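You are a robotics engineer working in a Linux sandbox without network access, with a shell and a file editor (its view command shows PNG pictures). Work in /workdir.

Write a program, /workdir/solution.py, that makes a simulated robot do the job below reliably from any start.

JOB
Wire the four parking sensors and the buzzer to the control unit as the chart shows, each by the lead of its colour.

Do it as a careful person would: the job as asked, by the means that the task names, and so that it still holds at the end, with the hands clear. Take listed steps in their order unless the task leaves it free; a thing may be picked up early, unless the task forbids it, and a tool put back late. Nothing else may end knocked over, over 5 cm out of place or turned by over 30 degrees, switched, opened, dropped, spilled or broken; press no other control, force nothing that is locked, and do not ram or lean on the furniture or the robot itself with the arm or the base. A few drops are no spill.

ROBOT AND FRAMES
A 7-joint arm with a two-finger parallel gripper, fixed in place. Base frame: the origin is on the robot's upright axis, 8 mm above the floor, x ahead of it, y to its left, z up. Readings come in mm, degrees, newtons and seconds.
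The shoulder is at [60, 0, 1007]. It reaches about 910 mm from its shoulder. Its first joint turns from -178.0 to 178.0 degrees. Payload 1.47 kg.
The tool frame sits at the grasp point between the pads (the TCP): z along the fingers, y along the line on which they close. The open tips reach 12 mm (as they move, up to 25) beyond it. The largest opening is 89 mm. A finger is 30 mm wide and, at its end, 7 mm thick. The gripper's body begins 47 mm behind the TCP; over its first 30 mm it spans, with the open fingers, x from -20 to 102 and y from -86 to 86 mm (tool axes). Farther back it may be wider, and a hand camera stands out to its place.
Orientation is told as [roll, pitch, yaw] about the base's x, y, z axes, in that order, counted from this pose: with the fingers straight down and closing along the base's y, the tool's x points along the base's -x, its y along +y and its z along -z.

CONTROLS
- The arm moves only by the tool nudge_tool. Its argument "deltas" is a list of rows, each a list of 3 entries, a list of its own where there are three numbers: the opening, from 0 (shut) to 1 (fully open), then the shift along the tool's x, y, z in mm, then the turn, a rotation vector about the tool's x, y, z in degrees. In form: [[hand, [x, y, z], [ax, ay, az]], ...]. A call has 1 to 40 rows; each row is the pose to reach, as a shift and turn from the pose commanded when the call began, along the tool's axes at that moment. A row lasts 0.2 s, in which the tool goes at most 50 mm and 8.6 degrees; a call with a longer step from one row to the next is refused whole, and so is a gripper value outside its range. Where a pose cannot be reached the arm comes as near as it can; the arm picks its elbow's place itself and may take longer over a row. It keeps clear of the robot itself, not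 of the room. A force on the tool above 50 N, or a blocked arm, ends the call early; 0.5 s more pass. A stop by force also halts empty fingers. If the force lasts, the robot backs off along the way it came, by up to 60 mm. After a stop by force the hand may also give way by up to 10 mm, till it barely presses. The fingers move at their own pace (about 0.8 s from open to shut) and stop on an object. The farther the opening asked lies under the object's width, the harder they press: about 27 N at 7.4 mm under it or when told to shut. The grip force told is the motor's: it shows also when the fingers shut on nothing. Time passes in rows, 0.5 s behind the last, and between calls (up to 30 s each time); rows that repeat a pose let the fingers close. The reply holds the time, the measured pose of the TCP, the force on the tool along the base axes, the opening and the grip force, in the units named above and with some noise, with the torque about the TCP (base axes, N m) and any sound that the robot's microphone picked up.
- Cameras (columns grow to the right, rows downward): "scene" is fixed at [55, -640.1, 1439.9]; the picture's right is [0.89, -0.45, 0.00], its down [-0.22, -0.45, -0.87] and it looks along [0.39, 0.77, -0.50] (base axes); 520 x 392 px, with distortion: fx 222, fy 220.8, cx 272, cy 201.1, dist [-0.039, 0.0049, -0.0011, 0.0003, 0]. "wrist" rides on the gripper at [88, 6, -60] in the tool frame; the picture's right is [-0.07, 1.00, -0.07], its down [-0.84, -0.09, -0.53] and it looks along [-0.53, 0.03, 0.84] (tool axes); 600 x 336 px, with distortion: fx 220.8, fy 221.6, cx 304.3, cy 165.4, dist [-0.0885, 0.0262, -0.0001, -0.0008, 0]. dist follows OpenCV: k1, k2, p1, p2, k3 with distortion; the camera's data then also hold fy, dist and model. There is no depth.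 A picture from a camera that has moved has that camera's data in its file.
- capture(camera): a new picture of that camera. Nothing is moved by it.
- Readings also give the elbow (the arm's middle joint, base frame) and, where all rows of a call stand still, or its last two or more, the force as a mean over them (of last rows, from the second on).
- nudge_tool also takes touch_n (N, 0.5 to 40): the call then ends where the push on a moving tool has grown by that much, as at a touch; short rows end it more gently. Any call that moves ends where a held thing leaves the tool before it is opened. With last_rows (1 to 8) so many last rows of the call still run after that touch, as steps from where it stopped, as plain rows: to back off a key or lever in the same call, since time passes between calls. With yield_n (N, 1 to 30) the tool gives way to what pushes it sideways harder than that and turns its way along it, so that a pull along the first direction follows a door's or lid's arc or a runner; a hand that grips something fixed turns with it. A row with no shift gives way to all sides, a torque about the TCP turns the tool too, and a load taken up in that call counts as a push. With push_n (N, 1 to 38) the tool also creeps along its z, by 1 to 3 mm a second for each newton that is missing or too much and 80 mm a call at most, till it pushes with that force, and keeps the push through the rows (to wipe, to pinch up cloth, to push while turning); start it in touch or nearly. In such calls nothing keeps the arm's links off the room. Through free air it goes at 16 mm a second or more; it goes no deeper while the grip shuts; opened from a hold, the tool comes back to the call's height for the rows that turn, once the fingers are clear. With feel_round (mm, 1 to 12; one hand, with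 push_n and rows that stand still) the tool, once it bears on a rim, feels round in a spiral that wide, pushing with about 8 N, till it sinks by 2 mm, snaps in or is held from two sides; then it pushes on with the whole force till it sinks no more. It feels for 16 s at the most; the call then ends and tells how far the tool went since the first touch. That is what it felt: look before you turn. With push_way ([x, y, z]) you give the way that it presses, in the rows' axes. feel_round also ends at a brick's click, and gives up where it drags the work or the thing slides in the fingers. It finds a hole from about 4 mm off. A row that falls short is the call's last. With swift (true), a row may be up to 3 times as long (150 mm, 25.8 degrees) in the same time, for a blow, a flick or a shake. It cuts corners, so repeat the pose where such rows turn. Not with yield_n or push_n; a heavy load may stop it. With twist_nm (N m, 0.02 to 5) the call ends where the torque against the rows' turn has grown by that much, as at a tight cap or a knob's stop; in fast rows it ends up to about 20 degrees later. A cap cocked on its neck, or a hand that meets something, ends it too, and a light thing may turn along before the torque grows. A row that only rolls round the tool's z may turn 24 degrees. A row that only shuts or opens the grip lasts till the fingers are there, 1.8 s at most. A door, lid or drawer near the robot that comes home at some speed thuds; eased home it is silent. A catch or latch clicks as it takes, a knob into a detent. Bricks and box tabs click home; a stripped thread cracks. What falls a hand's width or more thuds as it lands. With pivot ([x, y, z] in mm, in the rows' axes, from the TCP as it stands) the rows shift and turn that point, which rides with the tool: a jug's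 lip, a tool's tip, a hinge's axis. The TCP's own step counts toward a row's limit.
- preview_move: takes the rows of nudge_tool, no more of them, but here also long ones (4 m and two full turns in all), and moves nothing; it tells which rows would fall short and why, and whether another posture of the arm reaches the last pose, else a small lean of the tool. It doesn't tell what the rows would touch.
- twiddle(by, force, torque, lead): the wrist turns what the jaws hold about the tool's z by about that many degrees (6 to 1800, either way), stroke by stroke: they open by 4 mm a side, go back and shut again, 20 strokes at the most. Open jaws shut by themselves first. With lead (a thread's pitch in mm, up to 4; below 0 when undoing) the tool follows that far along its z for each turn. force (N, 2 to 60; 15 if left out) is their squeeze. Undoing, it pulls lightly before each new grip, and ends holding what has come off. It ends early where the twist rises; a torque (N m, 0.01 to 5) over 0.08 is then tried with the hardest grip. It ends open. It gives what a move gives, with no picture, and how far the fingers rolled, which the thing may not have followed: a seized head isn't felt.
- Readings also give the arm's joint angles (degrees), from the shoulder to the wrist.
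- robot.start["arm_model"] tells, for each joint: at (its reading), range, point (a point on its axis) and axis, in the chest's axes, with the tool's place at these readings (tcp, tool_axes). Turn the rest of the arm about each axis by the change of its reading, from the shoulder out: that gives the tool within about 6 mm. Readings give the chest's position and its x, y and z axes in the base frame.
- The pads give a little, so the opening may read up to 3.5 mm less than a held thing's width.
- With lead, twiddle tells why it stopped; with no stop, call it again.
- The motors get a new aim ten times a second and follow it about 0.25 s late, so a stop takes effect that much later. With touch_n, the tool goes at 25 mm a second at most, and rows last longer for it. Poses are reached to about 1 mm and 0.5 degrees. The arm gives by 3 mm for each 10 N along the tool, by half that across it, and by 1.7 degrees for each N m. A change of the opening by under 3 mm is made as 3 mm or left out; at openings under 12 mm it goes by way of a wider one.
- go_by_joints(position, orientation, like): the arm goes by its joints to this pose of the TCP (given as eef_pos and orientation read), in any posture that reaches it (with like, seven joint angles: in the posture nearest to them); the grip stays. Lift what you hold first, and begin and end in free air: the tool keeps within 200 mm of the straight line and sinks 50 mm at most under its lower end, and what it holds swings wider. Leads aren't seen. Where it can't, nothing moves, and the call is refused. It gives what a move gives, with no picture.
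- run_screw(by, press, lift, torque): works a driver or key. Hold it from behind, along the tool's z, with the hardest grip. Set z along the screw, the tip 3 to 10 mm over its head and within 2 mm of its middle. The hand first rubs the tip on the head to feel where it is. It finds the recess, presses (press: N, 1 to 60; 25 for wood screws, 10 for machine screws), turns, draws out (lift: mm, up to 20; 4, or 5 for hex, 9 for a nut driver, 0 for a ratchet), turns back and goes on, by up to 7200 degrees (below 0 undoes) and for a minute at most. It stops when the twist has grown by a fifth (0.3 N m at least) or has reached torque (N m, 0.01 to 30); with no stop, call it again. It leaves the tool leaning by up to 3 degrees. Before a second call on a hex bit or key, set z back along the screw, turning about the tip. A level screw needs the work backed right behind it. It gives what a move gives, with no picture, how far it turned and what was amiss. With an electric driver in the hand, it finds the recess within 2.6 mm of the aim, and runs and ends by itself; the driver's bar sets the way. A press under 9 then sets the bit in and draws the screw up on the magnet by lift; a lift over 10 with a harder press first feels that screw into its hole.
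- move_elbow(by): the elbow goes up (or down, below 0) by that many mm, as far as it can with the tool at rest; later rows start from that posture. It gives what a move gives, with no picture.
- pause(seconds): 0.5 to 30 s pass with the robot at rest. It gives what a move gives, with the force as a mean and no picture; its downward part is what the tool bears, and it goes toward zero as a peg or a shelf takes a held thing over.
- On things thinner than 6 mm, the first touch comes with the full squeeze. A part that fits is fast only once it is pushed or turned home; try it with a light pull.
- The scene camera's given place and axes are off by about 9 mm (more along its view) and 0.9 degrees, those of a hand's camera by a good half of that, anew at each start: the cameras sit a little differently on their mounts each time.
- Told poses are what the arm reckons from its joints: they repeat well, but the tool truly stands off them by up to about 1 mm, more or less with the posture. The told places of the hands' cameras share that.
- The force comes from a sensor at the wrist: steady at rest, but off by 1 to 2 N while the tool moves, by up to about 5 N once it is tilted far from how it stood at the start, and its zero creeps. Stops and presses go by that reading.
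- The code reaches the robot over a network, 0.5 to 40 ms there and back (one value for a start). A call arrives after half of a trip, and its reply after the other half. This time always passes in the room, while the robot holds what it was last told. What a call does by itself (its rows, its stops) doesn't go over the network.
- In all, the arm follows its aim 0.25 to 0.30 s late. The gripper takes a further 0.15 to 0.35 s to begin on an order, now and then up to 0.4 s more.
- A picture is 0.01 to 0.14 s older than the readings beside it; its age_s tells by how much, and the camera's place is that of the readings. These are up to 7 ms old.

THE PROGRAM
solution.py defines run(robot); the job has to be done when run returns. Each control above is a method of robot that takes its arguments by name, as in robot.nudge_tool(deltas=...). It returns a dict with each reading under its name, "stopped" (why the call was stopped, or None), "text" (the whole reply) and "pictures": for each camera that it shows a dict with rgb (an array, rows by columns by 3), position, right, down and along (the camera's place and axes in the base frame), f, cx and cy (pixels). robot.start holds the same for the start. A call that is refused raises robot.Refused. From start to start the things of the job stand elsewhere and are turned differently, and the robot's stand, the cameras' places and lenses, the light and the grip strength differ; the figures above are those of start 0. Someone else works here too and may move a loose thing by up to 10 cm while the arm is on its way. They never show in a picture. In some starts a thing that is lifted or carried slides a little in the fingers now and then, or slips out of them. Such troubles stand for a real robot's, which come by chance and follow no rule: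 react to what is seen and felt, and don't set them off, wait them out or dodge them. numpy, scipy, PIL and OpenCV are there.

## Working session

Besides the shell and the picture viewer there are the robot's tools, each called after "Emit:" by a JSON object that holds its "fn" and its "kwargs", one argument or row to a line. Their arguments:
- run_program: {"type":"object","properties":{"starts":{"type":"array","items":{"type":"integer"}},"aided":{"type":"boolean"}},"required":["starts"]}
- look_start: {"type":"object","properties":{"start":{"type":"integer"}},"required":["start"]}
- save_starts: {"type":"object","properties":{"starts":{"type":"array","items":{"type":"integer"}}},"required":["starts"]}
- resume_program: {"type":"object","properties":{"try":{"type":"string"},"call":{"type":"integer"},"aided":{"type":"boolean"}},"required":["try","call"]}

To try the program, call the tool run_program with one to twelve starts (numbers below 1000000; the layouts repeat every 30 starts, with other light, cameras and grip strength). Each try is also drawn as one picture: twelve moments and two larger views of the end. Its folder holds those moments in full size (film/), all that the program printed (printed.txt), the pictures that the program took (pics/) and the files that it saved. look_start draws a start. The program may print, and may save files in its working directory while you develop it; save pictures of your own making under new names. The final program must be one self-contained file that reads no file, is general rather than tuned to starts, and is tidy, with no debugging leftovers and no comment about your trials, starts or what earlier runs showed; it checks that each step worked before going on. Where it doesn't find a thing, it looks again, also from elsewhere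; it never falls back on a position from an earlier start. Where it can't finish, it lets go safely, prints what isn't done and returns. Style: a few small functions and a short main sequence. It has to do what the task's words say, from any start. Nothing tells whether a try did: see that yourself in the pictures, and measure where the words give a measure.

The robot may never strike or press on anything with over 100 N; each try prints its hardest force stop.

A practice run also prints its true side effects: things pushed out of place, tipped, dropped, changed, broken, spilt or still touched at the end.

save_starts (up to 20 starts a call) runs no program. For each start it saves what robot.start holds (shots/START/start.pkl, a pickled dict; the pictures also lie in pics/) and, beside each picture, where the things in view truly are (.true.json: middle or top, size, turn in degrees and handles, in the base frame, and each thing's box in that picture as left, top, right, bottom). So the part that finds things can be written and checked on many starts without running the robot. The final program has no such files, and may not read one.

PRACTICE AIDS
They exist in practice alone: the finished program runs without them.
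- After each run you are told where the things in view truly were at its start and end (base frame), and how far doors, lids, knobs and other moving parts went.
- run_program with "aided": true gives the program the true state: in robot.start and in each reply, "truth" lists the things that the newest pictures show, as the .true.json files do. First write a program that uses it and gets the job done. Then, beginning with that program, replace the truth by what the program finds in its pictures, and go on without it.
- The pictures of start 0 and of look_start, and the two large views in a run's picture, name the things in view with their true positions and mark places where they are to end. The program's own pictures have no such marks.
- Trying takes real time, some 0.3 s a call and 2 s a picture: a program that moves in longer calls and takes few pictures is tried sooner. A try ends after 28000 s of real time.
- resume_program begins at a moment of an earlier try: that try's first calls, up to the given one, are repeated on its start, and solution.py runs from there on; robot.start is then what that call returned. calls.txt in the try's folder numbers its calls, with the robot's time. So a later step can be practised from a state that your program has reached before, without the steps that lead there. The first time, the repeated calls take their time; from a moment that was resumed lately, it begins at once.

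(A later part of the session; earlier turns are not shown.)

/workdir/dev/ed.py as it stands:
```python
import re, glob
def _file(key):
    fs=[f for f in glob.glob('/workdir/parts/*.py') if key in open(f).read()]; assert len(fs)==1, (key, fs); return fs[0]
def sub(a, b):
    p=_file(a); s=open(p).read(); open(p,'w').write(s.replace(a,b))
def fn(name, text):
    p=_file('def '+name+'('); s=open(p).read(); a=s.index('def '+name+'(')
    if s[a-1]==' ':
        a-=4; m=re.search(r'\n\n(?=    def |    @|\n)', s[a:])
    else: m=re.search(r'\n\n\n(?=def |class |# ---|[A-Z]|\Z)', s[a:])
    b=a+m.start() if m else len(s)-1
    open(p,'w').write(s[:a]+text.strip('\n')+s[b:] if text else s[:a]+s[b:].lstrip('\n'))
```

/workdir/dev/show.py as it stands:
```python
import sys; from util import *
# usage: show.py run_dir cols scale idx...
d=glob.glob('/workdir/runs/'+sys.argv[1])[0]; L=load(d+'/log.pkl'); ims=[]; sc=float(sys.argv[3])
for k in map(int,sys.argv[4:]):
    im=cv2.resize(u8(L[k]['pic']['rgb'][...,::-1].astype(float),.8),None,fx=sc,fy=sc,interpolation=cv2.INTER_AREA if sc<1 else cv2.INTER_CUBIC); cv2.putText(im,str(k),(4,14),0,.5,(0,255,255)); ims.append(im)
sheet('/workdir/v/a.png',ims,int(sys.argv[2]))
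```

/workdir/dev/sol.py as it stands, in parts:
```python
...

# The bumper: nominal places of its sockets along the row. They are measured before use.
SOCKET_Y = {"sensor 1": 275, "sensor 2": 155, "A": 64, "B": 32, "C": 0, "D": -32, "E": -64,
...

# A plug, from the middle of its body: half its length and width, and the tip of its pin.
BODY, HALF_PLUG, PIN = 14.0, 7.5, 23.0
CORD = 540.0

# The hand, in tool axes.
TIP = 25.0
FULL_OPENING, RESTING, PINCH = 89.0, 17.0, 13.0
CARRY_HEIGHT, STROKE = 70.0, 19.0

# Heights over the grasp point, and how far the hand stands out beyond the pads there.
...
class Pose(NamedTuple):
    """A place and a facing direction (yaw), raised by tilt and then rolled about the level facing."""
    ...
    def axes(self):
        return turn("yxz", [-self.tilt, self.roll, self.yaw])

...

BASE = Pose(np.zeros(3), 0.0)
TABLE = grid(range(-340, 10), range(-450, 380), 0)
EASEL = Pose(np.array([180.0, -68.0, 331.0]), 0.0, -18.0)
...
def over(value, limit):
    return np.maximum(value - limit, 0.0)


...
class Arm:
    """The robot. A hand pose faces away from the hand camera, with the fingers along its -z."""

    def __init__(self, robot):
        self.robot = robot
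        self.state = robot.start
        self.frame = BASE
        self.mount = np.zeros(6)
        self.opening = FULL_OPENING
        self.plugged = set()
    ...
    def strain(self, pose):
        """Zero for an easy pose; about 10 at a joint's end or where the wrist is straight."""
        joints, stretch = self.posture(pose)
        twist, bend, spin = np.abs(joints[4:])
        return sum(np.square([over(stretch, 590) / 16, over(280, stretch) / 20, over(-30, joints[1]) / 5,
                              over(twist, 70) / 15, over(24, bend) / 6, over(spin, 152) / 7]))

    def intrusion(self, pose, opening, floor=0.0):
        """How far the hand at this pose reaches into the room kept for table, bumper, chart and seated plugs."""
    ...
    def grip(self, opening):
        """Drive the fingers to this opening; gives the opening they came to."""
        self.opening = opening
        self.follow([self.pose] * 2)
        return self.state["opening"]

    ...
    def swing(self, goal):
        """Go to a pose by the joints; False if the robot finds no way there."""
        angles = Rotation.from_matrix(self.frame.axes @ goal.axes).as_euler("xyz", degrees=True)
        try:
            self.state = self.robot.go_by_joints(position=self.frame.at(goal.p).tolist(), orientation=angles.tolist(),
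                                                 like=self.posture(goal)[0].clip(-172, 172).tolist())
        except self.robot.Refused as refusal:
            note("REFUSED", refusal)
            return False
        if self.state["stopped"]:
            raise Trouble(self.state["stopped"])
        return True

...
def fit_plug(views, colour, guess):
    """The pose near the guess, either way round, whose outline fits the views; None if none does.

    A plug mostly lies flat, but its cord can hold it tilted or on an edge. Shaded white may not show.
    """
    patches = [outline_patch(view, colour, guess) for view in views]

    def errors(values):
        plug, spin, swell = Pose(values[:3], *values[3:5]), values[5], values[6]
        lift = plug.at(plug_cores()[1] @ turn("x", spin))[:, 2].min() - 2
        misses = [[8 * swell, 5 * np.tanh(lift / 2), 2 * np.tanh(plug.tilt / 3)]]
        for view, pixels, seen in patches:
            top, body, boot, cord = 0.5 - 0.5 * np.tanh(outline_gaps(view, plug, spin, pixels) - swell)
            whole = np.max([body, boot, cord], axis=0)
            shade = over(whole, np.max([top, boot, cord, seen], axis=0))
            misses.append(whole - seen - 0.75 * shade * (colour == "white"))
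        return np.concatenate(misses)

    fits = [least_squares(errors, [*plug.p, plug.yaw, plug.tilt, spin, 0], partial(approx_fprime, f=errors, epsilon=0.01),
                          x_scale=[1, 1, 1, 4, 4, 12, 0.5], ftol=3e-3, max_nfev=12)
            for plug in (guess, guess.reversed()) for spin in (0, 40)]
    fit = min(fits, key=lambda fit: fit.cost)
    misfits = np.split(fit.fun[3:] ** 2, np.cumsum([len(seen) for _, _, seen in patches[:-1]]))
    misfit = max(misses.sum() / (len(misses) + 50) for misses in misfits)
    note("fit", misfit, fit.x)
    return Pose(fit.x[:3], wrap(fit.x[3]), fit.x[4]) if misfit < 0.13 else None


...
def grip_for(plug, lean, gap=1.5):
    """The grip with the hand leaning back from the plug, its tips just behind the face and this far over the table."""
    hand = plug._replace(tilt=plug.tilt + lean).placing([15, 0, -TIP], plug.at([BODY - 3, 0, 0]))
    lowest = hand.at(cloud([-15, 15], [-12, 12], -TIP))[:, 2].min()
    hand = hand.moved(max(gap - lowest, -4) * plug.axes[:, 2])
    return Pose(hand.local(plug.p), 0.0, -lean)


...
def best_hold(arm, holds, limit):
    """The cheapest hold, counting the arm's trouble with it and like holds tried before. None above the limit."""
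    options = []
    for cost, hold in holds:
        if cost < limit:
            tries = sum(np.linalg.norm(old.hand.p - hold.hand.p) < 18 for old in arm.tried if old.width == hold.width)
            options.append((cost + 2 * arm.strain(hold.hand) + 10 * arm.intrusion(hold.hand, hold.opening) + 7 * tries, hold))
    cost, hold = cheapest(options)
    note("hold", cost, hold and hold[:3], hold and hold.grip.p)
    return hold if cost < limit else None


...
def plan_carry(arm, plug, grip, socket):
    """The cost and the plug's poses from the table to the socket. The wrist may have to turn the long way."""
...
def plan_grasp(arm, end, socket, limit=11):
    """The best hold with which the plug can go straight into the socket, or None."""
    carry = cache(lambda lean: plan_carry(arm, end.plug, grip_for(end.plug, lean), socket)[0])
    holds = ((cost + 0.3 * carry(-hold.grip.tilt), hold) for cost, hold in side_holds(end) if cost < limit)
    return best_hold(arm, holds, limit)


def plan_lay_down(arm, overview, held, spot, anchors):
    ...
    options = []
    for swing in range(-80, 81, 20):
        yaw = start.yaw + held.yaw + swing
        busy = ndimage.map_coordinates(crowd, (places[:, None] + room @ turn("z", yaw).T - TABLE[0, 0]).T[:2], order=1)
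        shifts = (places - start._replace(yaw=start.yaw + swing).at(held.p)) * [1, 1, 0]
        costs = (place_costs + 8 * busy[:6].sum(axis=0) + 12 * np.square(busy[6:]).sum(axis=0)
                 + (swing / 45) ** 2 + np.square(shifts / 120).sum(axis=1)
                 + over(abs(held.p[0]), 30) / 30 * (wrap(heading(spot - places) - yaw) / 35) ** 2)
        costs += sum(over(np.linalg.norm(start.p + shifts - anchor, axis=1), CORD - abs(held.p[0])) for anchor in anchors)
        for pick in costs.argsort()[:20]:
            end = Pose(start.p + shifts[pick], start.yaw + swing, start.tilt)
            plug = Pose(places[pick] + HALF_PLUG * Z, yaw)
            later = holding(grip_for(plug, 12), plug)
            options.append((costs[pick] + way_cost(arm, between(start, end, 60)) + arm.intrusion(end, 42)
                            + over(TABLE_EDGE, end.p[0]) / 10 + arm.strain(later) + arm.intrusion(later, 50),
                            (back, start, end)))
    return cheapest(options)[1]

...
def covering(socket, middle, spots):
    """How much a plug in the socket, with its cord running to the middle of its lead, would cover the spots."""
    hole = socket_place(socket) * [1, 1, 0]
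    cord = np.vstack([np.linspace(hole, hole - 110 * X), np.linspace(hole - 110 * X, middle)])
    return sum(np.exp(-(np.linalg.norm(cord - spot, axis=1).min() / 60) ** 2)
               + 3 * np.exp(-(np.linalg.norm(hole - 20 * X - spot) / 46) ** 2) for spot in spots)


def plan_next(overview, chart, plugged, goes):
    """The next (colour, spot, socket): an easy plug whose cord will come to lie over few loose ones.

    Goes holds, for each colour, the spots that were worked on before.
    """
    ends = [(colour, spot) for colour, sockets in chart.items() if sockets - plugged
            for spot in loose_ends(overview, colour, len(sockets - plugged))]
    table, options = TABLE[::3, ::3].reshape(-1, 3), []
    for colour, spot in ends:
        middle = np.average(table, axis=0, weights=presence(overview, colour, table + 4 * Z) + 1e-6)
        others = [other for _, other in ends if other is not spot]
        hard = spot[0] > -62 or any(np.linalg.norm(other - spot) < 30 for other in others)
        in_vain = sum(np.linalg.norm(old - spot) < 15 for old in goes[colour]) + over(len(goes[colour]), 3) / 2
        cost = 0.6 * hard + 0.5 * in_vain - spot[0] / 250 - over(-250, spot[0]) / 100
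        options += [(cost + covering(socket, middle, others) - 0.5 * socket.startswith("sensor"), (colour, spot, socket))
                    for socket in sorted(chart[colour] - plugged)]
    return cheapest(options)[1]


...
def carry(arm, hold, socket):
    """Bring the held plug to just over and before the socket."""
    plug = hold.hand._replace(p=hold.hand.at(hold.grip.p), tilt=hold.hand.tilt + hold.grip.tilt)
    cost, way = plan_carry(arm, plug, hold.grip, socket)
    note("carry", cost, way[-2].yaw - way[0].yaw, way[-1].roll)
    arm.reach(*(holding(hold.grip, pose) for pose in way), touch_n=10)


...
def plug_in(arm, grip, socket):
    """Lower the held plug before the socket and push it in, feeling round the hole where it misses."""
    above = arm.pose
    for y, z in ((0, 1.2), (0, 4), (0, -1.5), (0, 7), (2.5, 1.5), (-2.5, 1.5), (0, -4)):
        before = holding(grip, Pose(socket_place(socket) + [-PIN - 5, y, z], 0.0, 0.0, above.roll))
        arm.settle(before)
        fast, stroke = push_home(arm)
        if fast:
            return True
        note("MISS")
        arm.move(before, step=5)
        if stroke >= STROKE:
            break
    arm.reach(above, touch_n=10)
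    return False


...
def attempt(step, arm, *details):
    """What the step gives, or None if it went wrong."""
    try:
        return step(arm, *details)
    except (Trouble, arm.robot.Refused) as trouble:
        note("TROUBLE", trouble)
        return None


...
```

Emit:
{"fn": "run_program", "kwargs": {
  "starts": [60,62,64,66,69,72,73,75,84]
}}

```text
start 60: the program ran to its end; ended at 782 s after 476 calls; force stops 0; side effects: none; picture: runs/023_start60/film.png
truly, at the start (base frame, mm): red lead middle [485.0, 432.0, 734.0]; red plug middle [530.0, 276.0, 739.0], turned 125.0 degrees; red plug middle [566.0, 298.0, 739.0], turned 156.0 degrees; yellow lead middle [606.0, 330.0, 734.0]; yellow plug middle [540.0, 181.0, 739.0], turned 67.0 degrees; yellow plug middle [582.0, 182.0, 739.0], turned 131.0 degrees; green lead middle [584.0, -155.0, 734.0]; green plug middle [547.0, 18.0, 739.0], turned -90.0 degrees; green plug middle [595.0, -31.0, 739.0], turned -135.0 degrees; blue lead middle [465.0, -96.0, 734.0]; blue plug middle [435.0, 34.0, 739.0], turned -39.0 degrees; blue plug middle [479.0, 76.0, 739.0], turned -60.0 degrees; white lead middle [533.0, 273.0, 737.0]; white plug middle [427.0, 160.0, 739.0], turned -149.0 degrees; white plug middle [458.0, 132.0, 739.0], turned 52.0 degrees
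truly, at the end (base frame, mm): red lead middle [546.0, 299.0, 751.0]; red plug middle [664.0, 205.0, 777.0], turned 130.0 degrees; red plug middle [691.0, 446.0, 777.0], turned -97.0 degrees; yellow lead middle [602.0, 298.0, 749.0]; yellow plug middle [656.0, 141.0, 777.0], turned -157.0 degrees; yellow plug middle [677.0, 327.0, 777.0], turned -168.0 degrees; green lead middle [564.0, 89.0, 750.0]; green plug middle [667.0, 238.0, 777.0], turned -112.0 degrees; green plug middle [632.0, -70.0, 777.0], turned 82.0 degrees; blue lead middle [515.0, -13.0, 746.0]; blue plug middle [619.0, -189.0, 777.0], turned 81.0 degrees; blue plug middle [653.0, 110.0, 777.0], turned -107.0 degrees; white lead middle [555.0, 194.0, 762.0]; white plug middle [643.0, 19.0, 777.0], turned 87.0 degrees; white plug middle [660.0, 174.0, 777.0], turned -165.0 degrees
clock 781 {'CONNECT': 11, 'pinch': 1, 'lay': 1} 868 s 56 cpu 228 MB

start 62: the program ran to its end; ended at 832 s after 514 calls; force stops 0; side effects: none; picture: runs/023_start62/film.png
truly, at the start (base frame, mm): red lead middle [225.0, 604.0, 754.0]; red plug middle [294.0, 462.0, 757.0], turned 22.0 degrees; red plug middle [331.0, 481.0, 757.0], turned 79.0 degrees; yellow lead middle [274.0, 637.0, 752.0]; yellow plug middle [370.0, 510.0, 757.0], turned 49.0 degrees; yellow plug middle [400.0, 539.0, 757.0], turned 35.0 degrees; green lead middle [553.0, 259.0, 752.0]; green plug middle [459.0, 381.0, 757.0], turned -86.0 degrees; green plug middle [505.0, 418.0, 757.0], turned 119.0 degrees; blue lead middle [465.0, 230.0, 752.0]; blue plug middle [343.0, 324.0, 757.0], turned -74.0 degrees; blue plug middle [379.0, 368.0, 757.0], turned 25.0 degrees; white lead middle [199.0, 578.0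, 753.0]; white plug middle [217.0, 424.0, 757.0], turned -154.0 degrees; white plug middle [261.0, 426.0, 757.0], turned -165.0 degrees
truly, at the end (base frame, mm): red lead middle [249.0, 544.0, 765.0]; red plug middle [427.0, 533.0, 794.0], turned 131.0 degrees; red plug middle [275.0, 722.0, 794.0], turned -54.0 degrees; yellow lead middle [295.0, 532.0, 766.0]; yellow plug middle [350.0, 629.0, 794.0], turned 174.0 degrees; yellow plug middle [467.0, 483.0, 794.0], turned 139.0 degrees; green lead middle [400.0, 363.0, 764.0]; green plug middle [601.0, 317.0, 794.0], turned 122.0 degrees; green plug middle [407.0, 558.0, 794.0], turned -117.0 degrees; blue lead middle [474.0, 258.0, 768.0]; blue plug middle [488.0, 458.0, 794.0], turned 130.0 degrees; blue plug middle [676.0, 224.0, 794.0], turned 20.0 degrees; white lead middle [370.0, 362.0, 768.0]; white plug middle [545.0, 387.0, 794.0], turned 135.0 degrees; white plug middle [447.0, 508.0, 794.0], turned 131.0 degrees
clock 831 {'CONNECT': 12, 'pinch': 2, 'lay': 2} 891 s 62 cpu 229 MB

start 64: the program ran to its end; ended at 839 s after 510 calls; force stops 0; side effects: none; picture: runs/023_start64/film.png
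truly, at the start (base frame, mm): red lead middle [297.0, 443.0, 745.0]; red plug middle [414.0, 337.0, 749.0], turned -110.0 degrees; red plug middle [440.0, 370.0, 749.0], turned -157.0 degrees; yellow lead middle [283.0, 491.0, 747.0]; yellow plug middle [410.0, 432.0, 750.0], turned 23.0 degrees; yellow plug middle [447.0, 477.0, 749.0], turned 56.0 degrees; green lead middle [694.0, 282.0, 744.0]; green plug middle [564.0, 323.0, 749.0], turned 25.0 degrees; green plug middle [543.0, 352.0, 749.0], turned -49.0 degrees; blue lead middle [635.0, 132.0, 745.0]; blue plug middle [568.0, 229.0, 750.0], turned -146.0 degrees; blue plug middle [553.0, 264.0, 749.0], turned -7.0 degrees; white lead middle [188.0, 490.0, 745.0]; white plug middle [267.0, 350.0, 749.0], turned 102.0 degrees; white plug middle [279.0, 362.0, 749.0], turned -46.0 degrees
truly, at the end (base frame, mm): red lead middle [327.0, 449.0, 759.0]; red plug middle [476.0, 495.0, 787.0], turned 143.0 degrees; red plug middle [286.0, 646.0, 787.0], turned 137.0 degrees; yellow lead middle [369.0, 514.0, 757.0]; yellow plug middle [380.0, 571.0, 787.0], turned 141.0 degrees; yellow plug middle [526.0, 456.0, 787.0], turned 142.0 degrees; green lead middle [502.0, 332.0, 758.0]; green plug middle [694.0, 324.0, 787.0], turned 72.0 degrees; green plug middle [451.0, 515.0, 787.0], turned 142.0 degrees; blue lead middle [602.0, 250.0, 758.0]; blue plug middle [788.0, 249.0, 787.0], turned -37.0 degrees; blue plug middle [552.0, 436.0, 787.0], turned 143.0 degrees; white lead middle [463.0, 356.0, 762.0]; white plug middle [501.0, 475.0, 787.0], turned 145.0 degrees; white plug middle [623.0, 379.0, 787.0], turned -34.0 degrees
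clock 838 {'CHART': 1, 'CONNECT': 12, 'pinch': 2, 'lay': 2} 874 s 60 cpu 228 MB

start 66: the program ran to its end; ended at 861 s after 533 calls; force stops 0; side effects: none; picture: runs/023_start66/film.png
truly, at the start (base frame, mm): red lead middle [688.0, 92.0, 740.0]; red plug middle [570.0, 10.0, 745.0], turned -171.0 degrees; red plug middle [597.0, -51.0, 745.0], turned -116.0 degrees; yellow lead middle [639.0, -127.0, 740.0]; yellow plug middle [470.0, -191.0, 745.0], turned -3.0 degrees; yellow plug middle [528.0, -181.0, 745.0], turned -95.0 degrees; green lead middle [399.0, -374.0, 740.0]; green plug middle [524.0, -260.0, 745.0], turned 20.0 degrees; green plug middle [533.0, -307.0, 745.0], turned -164.0 degrees; blue lead middle [280.0, -386.0, 740.0]; blue plug middle [355.0, -258.0, 745.0], turned -61.0 degrees; blue plug middle [390.0, -261.0, 745.0], turned -46.0 degrees; white lead middle [469.0, -9.0, 740.0]; white plug middle [375.0, -102.0, 745.0], turned -152.0 degrees; white plug middle [431.0, -174.0, 745.0], turned -97.0 degrees
truly, at the end (base frame, mm): red lead middle [606.0, -11.0, 752.0]; red plug middle [639.0, -191.0, 782.0], turned 128.0 degrees; red plug middle [797.0, -6.0, 783.0], turned -133.0 degrees; yellow lead middle [658.0, -94.0, 756.0]; yellow plug middle [597.0, -240.0, 783.0], turned 75.0 degrees; yellow plug middle [718.0, -98.0, 783.0], turned 18.0 degrees; green lead middle [470.0, -217.0, 763.0]; green plug middle [659.0, -167.0, 783.0], turned 172.0 degrees; green plug middle [459.0, -402.0, 782.0], turned 44.0 degrees; blue lead middle [377.0, -289.0, 754.0]; blue plug middle [576.0, -264.0, 783.0], turned 51.0 degrees; blue plug middle [381.0, -493.0, 782.0], turned -41.0 degrees; white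 lead middle [470.0, -161.0, 758.0]; white plug middle [517.0, -333.0, 783.0], turned 34.0 degrees; white plug middle [618.0, -215.0, 782.0], turned 173.0 degrees
clock 860 {'CONNECT': 13, 'pinch': 3, 'lay': 3} 913 s 67 cpu 229 MB

start 69: the program ran to its end; ended at 906 s after 523 calls; force stops 0; side effects: none; picture: runs/023_start69/film.png
truly, at the start (base frame, mm): red lead middle [656.0, -57.0, 752.0]; red plug middle [511.0, -131.0, 757.0], turned -141.0 degrees; red plug middle [547.0, -146.0, 757.0], turned -107.0 degrees; yellow lead middle [696.0, -120.0, 752.0]; yellow plug middle [575.0, -199.0, 757.0], turned -88.0 degrees; yellow plug middle [587.0, -240.0, 757.0], turned -64.0 degrees; green lead middle [448.0, -401.0, 769.0]; green plug middle [514.0, -251.0, 757.0], turned 108.0 degrees; green plug middle [523.0, -293.0, 757.0], turned 137.0 degrees; blue lead middle [404.0, -363.0, 752.0]; blue plug middle [430.0, -205.0, 757.0], turned 157.0 degrees; blue plug middle [470.0, -217.0, 757.0], turned 19.0 degrees; white lead middle [538.0, -21.0, 752.0]; white plug middle [390.0, -144.0, 757.0], turned 79.0 degrees; white plug middle [476.0, -73.0, 757.0], turned 113.0 degrees
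truly, at the end (base frame, mm): red lead middle [703.0, -66.0, 764.0]; red plug middle [638.0, -224.0, 795.0], turned 63.0 degrees; red plug middle [796.0, -41.0, 795.0], turned -128.0 degrees; yellow lead middle [549.0, -126.0, 767.0]; yellow plug middle [718.0, -132.0, 795.0], turned 53.0 degrees; yellow plug middle [596.0, -273.0, 794.0], turned 51.0 degrees; green lead middle [524.0, -260.0, 790.0]; green plug middle [457.0, -434.0, 795.0], turned 45.0 degrees; green plug middle [659.0, -200.0, 795.0], turned -127.0 degrees; blue lead middle [443.0, -378.0, 776.0]; blue plug middle [575.0, -297.0, 795.0], turned -132.0 degrees; blue plug middle [379.0, -525.0, 795.0], turned 78.0 degrees; white lead middle [491.0, -181.0, 767.0]; white plug middle [516.0, -366.0, 795.0], turned 47.0 degrees; white plug middle [617.0, -249.0, 794.0], turned 57.0 degrees
clock 905 {'CONNECT': 13, 'pinch': 3, 'lay': 3} 1051 s 66 cpu 231 MB

start 72: the program ran to its end; ended at 1215 s after 748 calls; force stops 0; side effects: none; picture: runs/023_start72/film.png
truly, at the start (base frame, mm): red lead middle [686.0, 74.0, 743.0]; red plug middle [569.0, 4.0, 748.0], turned 125.0 degrees; red plug middle [544.0, -26.0, 748.0], turned -62.0 degrees; yellow lead middle [602.0, -121.0, 766.0]; yellow plug middle [638.0, -105.0, 749.0], turned 125.0 degrees; yellow plug middle [627.0, -149.0, 748.0], turned -45.0 degrees; green lead middle [291.0, -390.0, 743.0]; green plug middle [393.0, -259.0, 748.0], turned -136.0 degrees; green plug middle [435.0, -329.0, 748.0], turned 179.0 degrees; blue lead middle [305.0, -173.0, 743.0]; blue plug middle [472.0, -70.0, 748.0], turned 73.0 degrees; blue plug middle [434.0, -200.0, 748.0], turned 147.0 degrees; white lead middle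 [517.0, 53.0, 743.0]; white plug middle [371.0, -11.0, 748.0], turned -164.0 degrees; white plug middle [387.0, -32.0, 748.0], turned -103.0 degrees
truly, at the end (base frame, mm): red lead middle [572.0, -28.0, 755.0]; red plug middle [759.0, -36.0, 786.0], turned 146.0 degrees; red plug middle [583.0, -201.0, 785.0], turned 112.0 degrees; yellow lead middle [571.0, -143.0, 764.0]; yellow plug middle [672.0, -118.0, 786.0], turned -138.0 degrees; yellow plug middle [535.0, -246.0, 786.0], turned 44.0 degrees; green lead middle [407.0, -208.0, 758.0]; green plug middle [380.0, -391.0, 786.0], turned 37.0 degrees; green plug middle [606.0, -180.0, 786.0], turned -149.0 degrees; blue lead middle [363.0, -268.0, 764.0]; blue plug middle [512.0, -268.0, 786.0], turned -141.0 degrees; blue plug middle [293.0, -473.0, 786.0], turned -21.0 degrees; white lead middle [409.0, -168.0, 761.0]; white plug middle [559.0, -224.0, 786.0], turned 115.0 degrees; white plug middle [446.0, -330.0, 786.0], turned 46.0 degrees
clock 1214 {'CONNECT': 17, 'MISS': 7, 'lay': 6, 'pinch': 6, 'TROUBLE': 1, 'REFUSED': 1} 1347 s 91 cpu 228 MB

start 73: the program ran to its end; ended at 1256 s after 765 calls; force stops 0; side effects: none; picture: runs/023_start73/film.png
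truly, at the start (base frame, mm): red lead middle [525.0, -389.0, 745.0]; red plug middle [378.0, -319.0, 749.0], turned 167.0 degrees; red plug middle [372.0, -360.0, 749.0], turned 168.0 degrees; yellow lead middle [443.0, -368.0, 744.0]; yellow plug middle [297.0, -431.0, 748.0], turned -78.0 degrees; yellow plug middle [318.0, -467.0, 748.0], turned -154.0 degrees; green lead middle [-33.0, -460.0, 744.0]; green plug middle [134.0, -451.0, 748.0], turned -157.0 degrees; green plug middle [104.0, -485.0, 748.0], turned -119.0 degrees; blue lead middle [24.0, -271.0, 744.0]; blue plug middle [214.0, -275.0, 748.0], turned 18.0 degrees; blue plug middle [126.0, -342.0, 748.0], turned -155.0 degrees; white lead middle [414.0, -244.0, 744.0]; white plug middle [271.0, -319.0, 748.0], turned 71.0 degrees; white plug middle [298.0, -351.0, 748.0], turned 36.0 degrees
truly, at the end (base frame, mm): red lead middle [435.0, -347.0, 758.0]; red plug middle [332.0, -496.0, 785.0], turned 98.0 degrees; red plug middle [575.0, -482.0, 786.0], turned 179.0 degrees; yellow lead middle [358.0, -358.0, 757.0]; yellow plug middle [455.0, -489.0, 786.0], turned 60.0 degrees; yellow plug middle [269.0, -499.0, 786.0], turned 6.0 degrees; green lead middle [175.0, -394.0, 763.0]; green plug middle [364.0, -494.0, 787.0], turned 73.0 degrees; green plug middle [56.0, -511.0, 786.0], turned -14.0 degrees; blue lead middle [112.0, -404.0, 759.0]; blue plug middle [236.0, -501.0, 786.0], turned -177.0 degrees; blue plug middle [-64.0, -517.0, 786.0], turned -9.0 degrees; white lead middle [266.0, -361.0, 762.0]; white plug middle [146.0, -506.0, 786.0], turned -4.0 degrees; white plug middle [301.0, -497.0, 786.0], turned 77.0 degrees
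clock 1254 {'REFUSED': 10, 'CONNECT': 19, 'pinch': 7, 'TROUBLE': 3, 'lay': 6, 'MISS': 1} 1379 s 101 cpu 231 MB

start 75: the program ran to its end; ended at 829 s after 504 calls; force stops 0; side effects: none; picture: runs/023_start75/film.png
truly, at the start (base frame, mm): red lead middle [787.0, -12.0, 734.0]; red plug middle [655.0, -67.0, 738.0], turned 165.0 degrees; red plug middle [665.0, -134.0, 738.0], turned -80.0 degrees; yellow lead middle [773.0, -185.0, 752.0]; yellow plug middle [622.0, -212.0, 738.0], turned 126.0 degrees; yellow plug middle [633.0, -253.0, 738.0], turned 57.0 degrees; green lead middle [418.0, -493.0, 734.0]; green plug middle [488.0, -367.0, 738.0], turned -174.0 degrees; green plug middle [508.0, -370.0, 738.0], turned -35.0 degrees; blue lead middle [416.0, -341.0, 734.0]; blue plug middle [456.0, -195.0, 738.0], turned -140.0 degrees; blue plug middle [517.0, -222.0, 738.0], turned -102.0 degrees; white lead middle [615.0, -25.0, 734.0]; white plug middle [508.0, -143.0, 738.0], turned -109.0 degrees; white plug middle [494.0, -123.0, 738.0], turned -97.0 degrees
truly, at the end (base frame, mm): red lead middle [685.0, -71.0, 746.0]; red plug middle [698.0, -258.0, 776.0], turned 158.0 degrees; red plug middle [871.0, -89.0, 776.0], turned -137.0 degrees; yellow lead middle [669.0, -131.0, 746.0]; yellow plug middle [786.0, -173.0, 776.0], turned -139.0 degrees; yellow plug middle [652.0, -303.0, 775.0], turned 45.0 degrees; green lead middle [540.0, -263.0, 751.0]; green plug middle [721.0, -236.0, 776.0], turned -178.0 degrees; green plug middle [500.0, -452.0, 776.0], turned 42.0 degrees; blue lead middle [448.0, -350.0, 750.0]; blue plug middle [629.0, -326.0, 776.0], turned -139.0 degrees; blue plug middle [414.0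, -536.0, 776.0], turned 41.0 degrees; white lead middle [522.0, -229.0, 748.0]; white plug middle [675.0, -281.0, 776.0], turned 154.0 degrees; white plug middle [564.0, -389.0, 776.0], turned 53.0 degrees
clock 828 {'CONNECT': 12, 'pinch': 2, 'lay': 2} 875 s 62 cpu 230 MB

start 84: the program ran to its end; ended at 991 s after 608 calls; force stops 0; side effects: none; picture: runs/023_start84/film.png
truly, at the start (base frame, mm): red lead middle [408.0, 307.0, 753.0]; red plug middle [476.0, 166.0, 756.0], turned -142.0 degrees; red plug middle [550.0, 214.0, 756.0], turned -155.0 degrees; yellow lead middle [340.0, 441.0, 751.0]; yellow plug middle [450.0, 302.0, 756.0], turned 134.0 degrees; yellow plug middle [466.0, 403.0, 756.0], turned -18.0 degrees; green lead middle [727.0, 45.0, 751.0]; green plug middle [618.0, 116.0, 756.0], turned -10.0 degrees; green plug middle [614.0, 169.0, 756.0], turned 24.0 degrees; blue lead middle [508.0, -85.0, 750.0]; blue plug middle [481.0, 75.0, 756.0], turned -17.0 degrees; blue plug middle [539.0, 66.0, 756.0], turned -13.0 degrees; white lead middle [179.0, 328.0, 751.0]; white plug middle [332.0, 198.0, 756.0], turned -159.0 degrees; white plug middle [278.0, 309.0, 756.0], turned -47.0 degrees
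truly, at the end (base frame, mm): red lead middle [406.0, 339.0, 776.0]; red plug middle [359.0, 525.0, 793.0], turned 130.0 degrees; red plug middle [510.0, 336.0, 793.0], turned 128.0 degrees; yellow lead middle [382.0, 262.0, 763.0]; yellow plug middle [551.0, 286.0, 793.0], turned 132.0 degrees; yellow plug middle [434.0, 431.0, 793.0], turned 133.0 degrees; green lead middle [500.0, 165.0, 765.0]; green plug middle [685.0, 120.0, 793.0], turned 24.0 degrees; green plug middle [491.0, 360.0, 793.0], turned 129.0 degrees; blue lead middle [562.0, 59.0, 763.0]; blue plug middle [572.0, 261.0, 793.0], turned 126.0 degrees; blue plug middle [761.0, 27.0, 793.0], turned 57.0 degrees; white lead middle [457.0, 240.0, 775.0]; white plug middle [629.0, 190.0, 793.0], turned 119.0 degrees; white plug middle [531.0, 311.0, 793.0], turned 129.0 degrees
clock 990 {'CHART': 1, 'CONNECT': 15, 'pinch': 5, 'lay': 4, 'TROUBLE': 1, 'MISS': 1} 1076 s 75 cpu 232 MB
```

```bash
cd /workdir; ls runs/023_start72; cd dev; python3 lg.py '023_start[78][234]' | cut -c1-160 | grep -E "==|TROUBLE|BLOCKED|!|MISS"; grep REFUSED ../runs/023_start73/log.txt | cut -c1-170 | head -4;  grep -B6 MISS ../runs/023_start72/log.txt | grep -B1 ease | grep push | cut -c1-100
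```

```text
calls.txt
film
film.png
log.pkl
log.txt
moves.txt
pics
printed.txt
solution.py
== 023_start72
203 #27 red s1 -170 160 <-172 162 -80 0.9 0> | g 7 <22 0> 22 | ih None | 7xMISS | LAY -110 200
848 #84 green A -22 -164 <-21 -163 97 0.9 0> | MOVE 14 <-34 -168 32 19 24 0.9> 42 28 3 -0 -27 | WIDTH 0 | ! c552
== 023_start73
283 #36 green s3 -36 -196 <-37 -196 97 0.7 0> | MOVE 15 <-42 -198 35 19 14 0.7> 42 28 -0.6 -0 -27 | WIDTH 0 | ! c192
767 #84 green A -122 -296 <-120 -297 41 -0.4 0> | g 4 <6 0> 27 | TROUBLE stopped in row 36: touch; the comm c483
890 #95 green A -98 -100 <-100 -99 9 99 -0.3 0> | BLOCKED c551
998 #106 green A -138 -148 <-139 -147 100 -0.6 0> | g 1.5 <12 0> 27 | ih None | MISS
== 023_start84
829 #92 white buzzer -234 10 <-236 14 9 -49 -0.8 0> | MOVE 11 <-234 15 37 -139 24 -0.8> 42 28 -9 0 -27 | WIDTH 2.9 | ! c521
918 #102 white buzzer -212 -26 <-212 -26 -58 0.1 0> | g 2.7 <4 0> 27 | ih None | 1xMISS | SEATED
  62 #11 c42 REFUSED it found no way there; nothing moved
 133 #18 c85 REFUSED it found no way there; nothing moved
 484 #53 c297 REFUSED it found no way there; nothing moved
 562 #61 c346 REFUSED it found no way there; nothing moved
 240 #29 c152 push [-16.8 -3.2 4.7] 12.53 [276.1 75.5] False
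 252 #29 c163 push [-15.1 -4.0 3.8] 12.81 [275.5 74.2] False
 263 #29 c174 push [-15.2 -4.2 3.6] 12.81 [275.4 68.2] False
 275 #29 c185 push [-18.0 -5.0 3.2] 12.75 [275.2 77.2] False
 287 #29 c196 push [-16.3 -5.4 4.5] 12.96 [278.4 72.3] False
 299 #29 c207 push [-14.7 -4.3 3.6] 13.24 [273.0 72.4] False
 310 #29 c218 push [-16.6 -6.5 4.0] 13.00 [276.5 66.5] False
```

View /workdir/runs/023_start72/film.png

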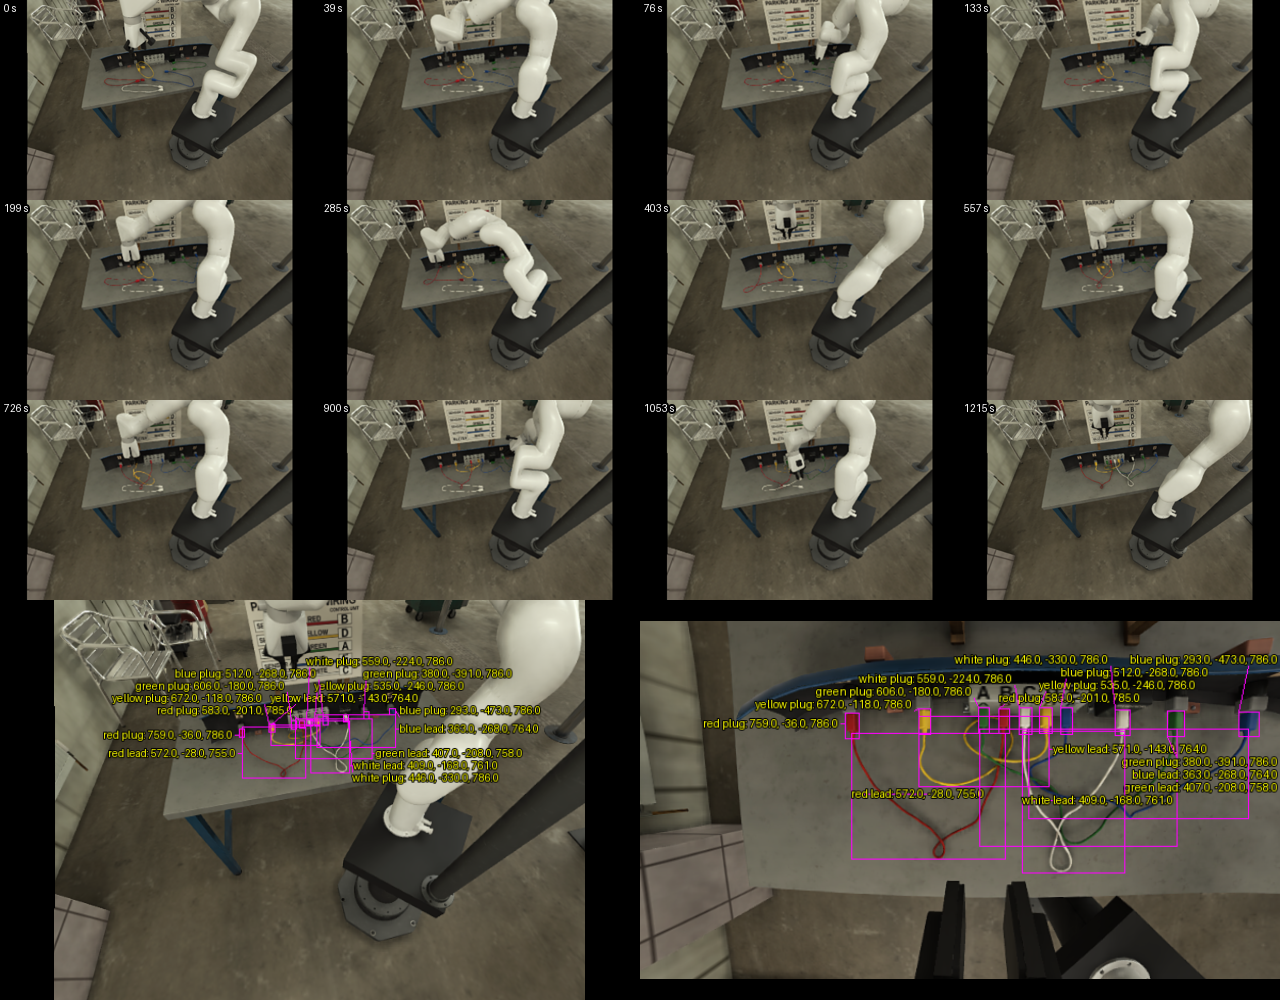

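```bash
cd /workdir; grep -E "^ *[0-9]+ #(27|28|29) " runs/023_start72/log.txt | grep -v " end " | head -20 | cut -c6-130; sed -n '/^c13[5-9] /p;/^c14[0-3] /p' runs/023_start72/moves.txt | cut -c1-150; sed -n '/^c48[1-6] /p' runs/023_start73/moves.txt | cut -c1-150; cd dev; python3 show.py 023_start72 3 0.9 27 28 29
```

```text
#27 c132 find 0.85 0.71
#27 c132 fit 0.10 [-171.9 161.9 7.9 -80.5 0.9 1.7 0.1]
#27 c132 CONNECT red sensor 1 [-170.0 160.0 0.0] <[-171.9 161.9 7.9] [-80.5 0.9 0.0]>
#27 c132 hold 9.64 (<[-173.5 171.0 32.7] [-80.5 12.9 0.0]> 27 15.00) [3.5 -0.0 -26.3]
#28 c136 fit 0.11 [-171.6 161.6 10.1 -80.2 10.5 4.5 0.1]
#28 c136 hold 6.75 (<[-173.9 174.8 33.8] [-80.2 22.5 0.0]> 22 15.00) [3.3 -0.0 -26.9]
#28 c136 hover 1.00 <[-171.6 161.6 10.1] [-80.2 10.5 0.0]>
#28 c140 carry 1.34 80.24 0
#29 c143 inhand <[3.2 -0.0 -26.7] [0.0 -12.0 0.0]>  None
#29 c145 push [0.4 0.1 0.1] -1.38 [275.3 71.9] False
#29 c146 push [-0.6 -0.1 0.2] 1.79 [275.6 71.2] False
#29 c147 push [-5.8 -1.5 1.0] 1.83 [276.7 70.9] False
#29 c148 push [-9.9 -2.1 1.8] 1.96 [277.0 70.8] False
#29 c149 push [-14.3 -2.7 3.0] 2.45 [277.2 71.6] False
#29 c150 push [-7.2 -0.9 3.2] 12.25 [276.1 75.3] False
#29 c151 push [-14.0 -4.3 5.2] 12.46 [276.2 75.4] False
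#29 c152 push [-16.8 -3.2 4.7] 12.53 [276.1 75.5] False
#29 c153 ease [0.4 0.2 -0.1]
#29 c153 MISS
#29 c156 push [0.2 0.1 0.1] -1.68 [274.8 74.0] False
c135 pause 0 210 <[-174.1 171.3 87.4] [-80.6 12.8 -0.2]> [-0.1 0.5 0.5] 16.8 [  6  24  -1 107 -11  58 -41]   
c137 nudge 2 213 <[-174.1 171.4 87.4] [-80.6 12.8 -0.2]> [-0.1 0.5 0.5] 21.8 [  6  24  -1 107 -11  58 -41]   
c138 nudge 3 215 <[-173.8 174.7 51.5] [-80.3 22.5 0.2]> [0.3 0.9 0.8] 21.8 [ 10  34  -2 100 -16  64 -36]   
c139 nudge 5 217 <[-173.8 174.5 33.7] [-80.3 22.3 -0.3]> [0.0 0.8 0.9] 21.8 [ 10  36  -2 100 -16  62 -36]   
c140 nudge 2 218 <[-173.7 174.4 33.7] [-80.3 22.3 -0.3]> [0.2 0.8 0.9] 15.2 [ 10  36  -2 100 -16  62 -36]   
c141 nudge 19 229 <[-38.4 275.6 95.8] [0.0 11.9 -0.1]> [-0.3 -0.2 0.2] 15.2 [  -7   45   12   77  -22   53 -120]   
c142 pause 0 230 <[-38.5 275.7 95.9] [0.0 11.9 -0.1]> [-0.3 -0.2 0.2] 15.2 [  -7   45   12   77  -22   53 -120]   
c481 nudge 5 781 <[-124.4 -301.3 31.2] [40.7 5.7 0.0]> [0.3 0.1 0.0] 26.7 [-90  10  -9 144  16  24 113]   
c482 nudge 2 782 <[-124.4 -301.3 31.2] [41.2 5.8 0.0]> [0.3 0.1 0.1] 14.8 [-91  10  -9 144  16  24 112]   
c483 nudge 40 796 <[-128.7 -75.3 93.3] [-123.2 6.4 0.4]> [2.0 -4.6 -0.9] 15.1 [-66   6   0 133  -6  46 -32]  stopped in row 36: the force on the tool 
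c484 nudge 2 797 <[-128.7 -75.3 93.2] [-123.2 6.4 0.4]> [2.0 -4.6 -0.8] 15.1 [-66   6   0 133  -6  46 -32]   
c485 nudge 14 800 <[-128.3 -75.1 33.5] [-123.2 6.3 0.4]> [1.7 -4.1 0.3] 15.1 [-66  14   0 135  -7  36 -31]   
c486 nudge 2 802 <[-128.5 -76.0 34.1] [-123.4 6.4 0.5]> [1.3 -2.7 0.1] 20.9 [-66  14  -1 135  -7  36 -30]   
```

View /workdir/v/a.png

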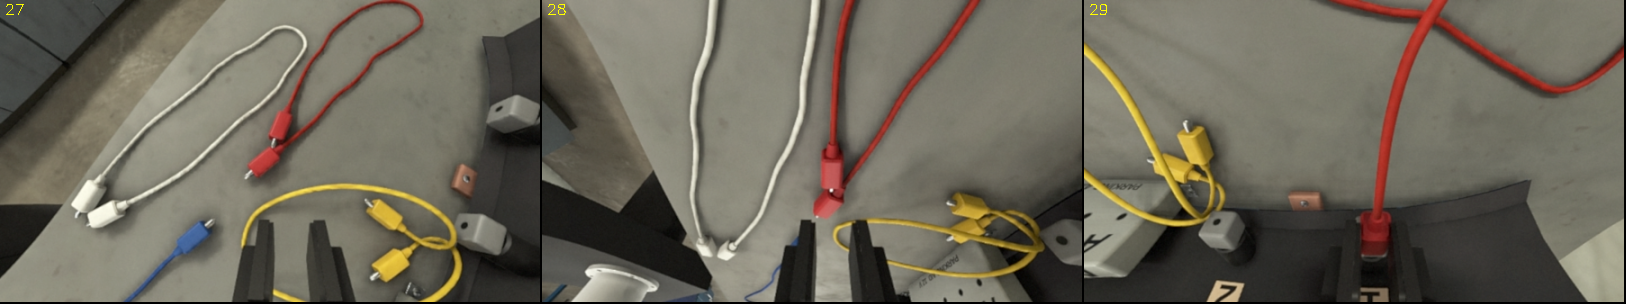

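```bash
cd /workdir/dev; cat > t40.py <<'EOF'
import glob,re
for f in sorted(glob.glob('/workdir/runs/02[1-3]_start*/log.txt')):
    L=open(f).read().split('\n'); fits=[]; cur=None; evs=[]
    for l in L:
        w=l.split()
        if len(w)<4: continue
        if w[3]=='fit': fits.append((float(w[4]),float(w[9])))
        if w[3]=='inhand': cur=dict(f=fits[-2:],ih=w[-1],strokes=[],k=w[1]); evs.append(cur)
        if w[3]=='push': last=(float(w[7]),round(float(w[4][1:])),w[-1][0])
        if w[3]=='ease': cur['strokes'].append(last)
    for e in evs:
        if abs(e['f'][0][1]-e['f'][1][1])>3 or len(e['strokes'])!=1 or e['strokes'][0][2]=='F' or abs(e['f'][1][1])>4: print(f.split('/')[3],e['k'],e['f'],'inhand',e['ih'],e['strokes'][:3])
EOF
python3 t40.py
```

```text
021_start10 #16 [(0.02, 0.6), (0.02, 0.0)] inhand -2 []
021_start10 #56 [(0.02, -0.7), (0.03, -4.0)] inhand 1 [(2.81, -24, 'F'), (9.31, -22, 'T')]
021_start11 #24 [(0.01, -5.6), (0.01, -4.8)] inhand -2 [(9.43, -20, 'T')]
021_start11 #31 [(0.01, 1.2), (0.02, 1.6)] inhand 2 [(0.92, -18, 'F'), (9.74, -26, 'T')]
021_start13 #108 [(0.04, 0.9), (0.04, -2.6)] inhand -3 [(10.46, -20, 'T')]
021_start14 #60 [(0.01, 0.7), (0.01, 0.6)] inhand 3 [(2.79, -19, 'F'), (9.41, -24, 'T')]
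021_start23 #43 [(0.02, 11.3), (0.02, 11.7)] inhand -3 [(9.5, -22, 'T')]
021_start5 #51 [(0.01, -18.5), (0.01, -19.0)] inhand 1 [(3.44, -18, 'F'), (11.69, -25, 'T')]
021_start5 #89 [(0.02, 1.0), (0.02, 1.2)] inhand 1 [(2.52, -19, 'F'), (9.02, -22, 'T')]
022_start21 #93 [(0.03, 0.2), (0.04, -0.6)] inhand 0 [(2.52, -21, 'F'), (10.21, -26, 'T')]
022_start22 #44 [(0.11, 0.9), (0.11, 6.1)] inhand 6 [(1.91, -14, 'F')]
022_start25 #135 [(0.01, -29.5), (0.01, -30.8)] inhand -1 [(11.0, -26, 'T')]
022_start28 #115 [(0.05, -5.3), (0.11, -7.3)] inhand -4 [(10.77, -22, 'T')]
023_start64 #91 [(0.04, 4.6), (0.06, 0.1)] inhand None [(12.38, -25, 'T')]
023_start69 #86 [(0.03, 1.1), (0.04, -3.0)] inhand None [(8.97, -23, 'T')]
023_start72 #29 [(0.1, 0.9), (0.11, 10.5)] inhand None [(12.53, -17, 'F'), (12.81, -15, 'F'), (12.81, -15, 'F')]
023_start73 #108 [(0.01, -0.6), (0.01, 0.4)] inhand None [(2.03, -21, 'F'), (9.19, -24, 'T')]
023_start84 #104 [(0.03, 0.1), (0.03, -1.8)] inhand None [(2.29, -21, 'F'), (10.05, -24, 'T')]
```

```bash
cd /workdir/dev; python3 - <<'EOF'
from ed import *
sub('        if stroke >= STROKE:\n','        if stroke > STROKE - 3:\n')
sub('# The bumper: nominal places of its sockets along the row. They are measured before use.','# The bumper: the places of its sockets along their row, its rough height, and the table\'s near edge.')
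sub('''    carry = cache(lambda lean: plan_carry(arm, end.plug, grip_for(end.plug, lean), socket)[0])
    holds = ((cost + 0.3 * carry(-hold.grip.tilt), hold)''','''    carry_cost = cache(lambda lean: plan_carry(arm, end.plug, grip_for(end.plug, lean), socket)[0])
    holds = ((cost + 0.3 * carry_cost(-hold.grip.tilt), hold)''')
sub('''            options.append((cost + 2 * arm.strain(hold.hand) + 10 * arm.intrusion(hold.hand, hold.opening) + 7 * tries, hold))
''','''            trouble = 2 * arm.strain(hold.hand) + 10 * arm.intrusion(hold.hand, hold.opening)
            options.append((cost + trouble + 7 * tries, hold))
''')
sub('''    fits = [least_squares(errors, [*plug.p, plug.yaw, plug.tilt, spin, 0], partial(approx_fprime, f=errors, epsilon=0.01),
''','''    slopes = partial(approx_fprime, f=errors, epsilon=0.01)
    fits = [least_squares(errors, [*plug.p, plug.yaw, plug.tilt, spin, 0], slopes,
''')
sub('''        options += [(cost + covering(socket, middle, others) - 0.5 * socket.startswith("sensor"), (colour, spot, socket))
                    for socket in sorted(chart[colour] - plugged)]
''','''        for socket in sorted(chart[colour] - plugged):
            cover = covering(socket, middle, others) - 0.5 * socket.startswith("sensor")
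            options.append((cost + cover, (colour, spot, socket)))
''')
sub('''        costs += sum(over(np.linalg.norm(start.p + shifts - anchor, axis=1), CORD - abs(held.p[0])) for anchor in anchors)
''','''        for anchor in anchors:
            costs += over(np.linalg.norm(start.p + shifts - anchor, axis=1), CORD - abs(held.p[0]))
''')
sub('''# A plug, from the middle of its body: half its length and width, and the tip of its pin.
BODY, HALF_PLUG, PIN = 14.0, 7.5, 23.0
CORD = 540.0

# The hand, in tool axes.
TIP = 25.0
FULL_OPENING, RESTING, PINCH = 89.0, 17.0, 13.0
CARRY_HEIGHT, STROKE = 70.0, 19.0
''','''# A plug, from the middle of its body: half its length and width, and the tip of its pin. The cord's length.
BODY, HALF_PLUG, PIN = 14.0, 7.5, 23.0
CORD = 540.0

# How far the finger tips reach beyond the grasp point; their openings: the widest, for travel, for a cord.
TIP = 25.0
FULL_OPENING, RESTING, PINCH = 89.0, 17.0, 13.0

# The height at which plugs are carried, and the longest push into a socket.
CARRY_HEIGHT, STROKE = 70.0, 19.0
''')
sub('''BASE = Pose(np.zeros(3), 0.0)
''','''# The robot's own frame; points all over the table; the plane of the chart behind the bumper.
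BASE = Pose(np.zeros(3), 0.0)
''')
sub('''    """The robot. A hand pose faces away from the hand camera, with the fingers along its -z."""''',
'''    """The robot, with the sockets it has plugged and the holds it has tried.

    A hand pose faces away from the hand camera, with the fingers along its -z.
    """''')
sub('''    """The cheapest hold, counting the arm's trouble with it and like holds tried before. None above the limit."""''',
'''    """The cheapest hold, counting the arm's trouble with it and similar holds tried before. None above the limit."""''')
EOF
cat > mkfinal.py <<'EOF'
import re,glob,ast
s=''.join(open(f).read() for f in sorted(glob.glob('/workdir/parts/*.py')))
s=re.sub(r'(?m)^ *note\(.*\n','',s)
for a,b in [(' as refusal:',':'),(' as trouble:',':'),('    cost, way = plan_carry(arm, plug, hold.grip, socket)\n','    _, way = plan_carry(arm, plug, hold.grip, socket)\n')]:
    assert a in s; s=s.replace(a,b)
s=re.sub(r'\n{4,}','\n\n\n',s).rstrip()+'\n'
open('/workdir/dev/final.py','w').write(s)
t=ast.parse(s)
for i,l in enumerate(s.split('\n'),1):
    if len(l)>120 or l!=l.rstrip(): print('long',i,len(l))
names=[n.id for n in ast.walk(t) if isinstance(n,ast.Name) and isinstance(n.ctx,ast.Load)]+[n.attr for n in ast.walk(t) if isinstance(n,ast.Attribute)]
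for n in ast.walk(t):
    if isinstance(n,ast.FunctionDef):
        if n.name not in names: print('unused def',n.name)
        ld={m.id for m in ast.walk(n) if isinstance(m,ast.Name) and isinstance(m.ctx,ast.Load)}
        for m in ast.walk(n):
            v=m.id if isinstance(m,ast.Name) else m.arg if isinstance(m,ast.arg) else None
            if v and v not in ld and v!='_': print('unused',n.name,v)
        if n.end_lineno-n.lineno>22: print('big',n.name,n.end_lineno-n.lineno)
    if isinstance(n,ast.alias) and (n.asname or n.name) not in names: print('unused import',n.name)
for n in t.body:
    if isinstance(n,ast.Assign):
        for m in ast.walk(n.targets[0]):
            if isinstance(m,ast.Name) and m.id not in names: print('unused const',m.id)
print(s.count('\n'),'lines')
EOF
python3 mkfinal.py
```

```text
long 669 121
big fit_plug 25
big plan_lay_down 31
unused def run
unused def __init__
unused def __init__
1119 lines
```

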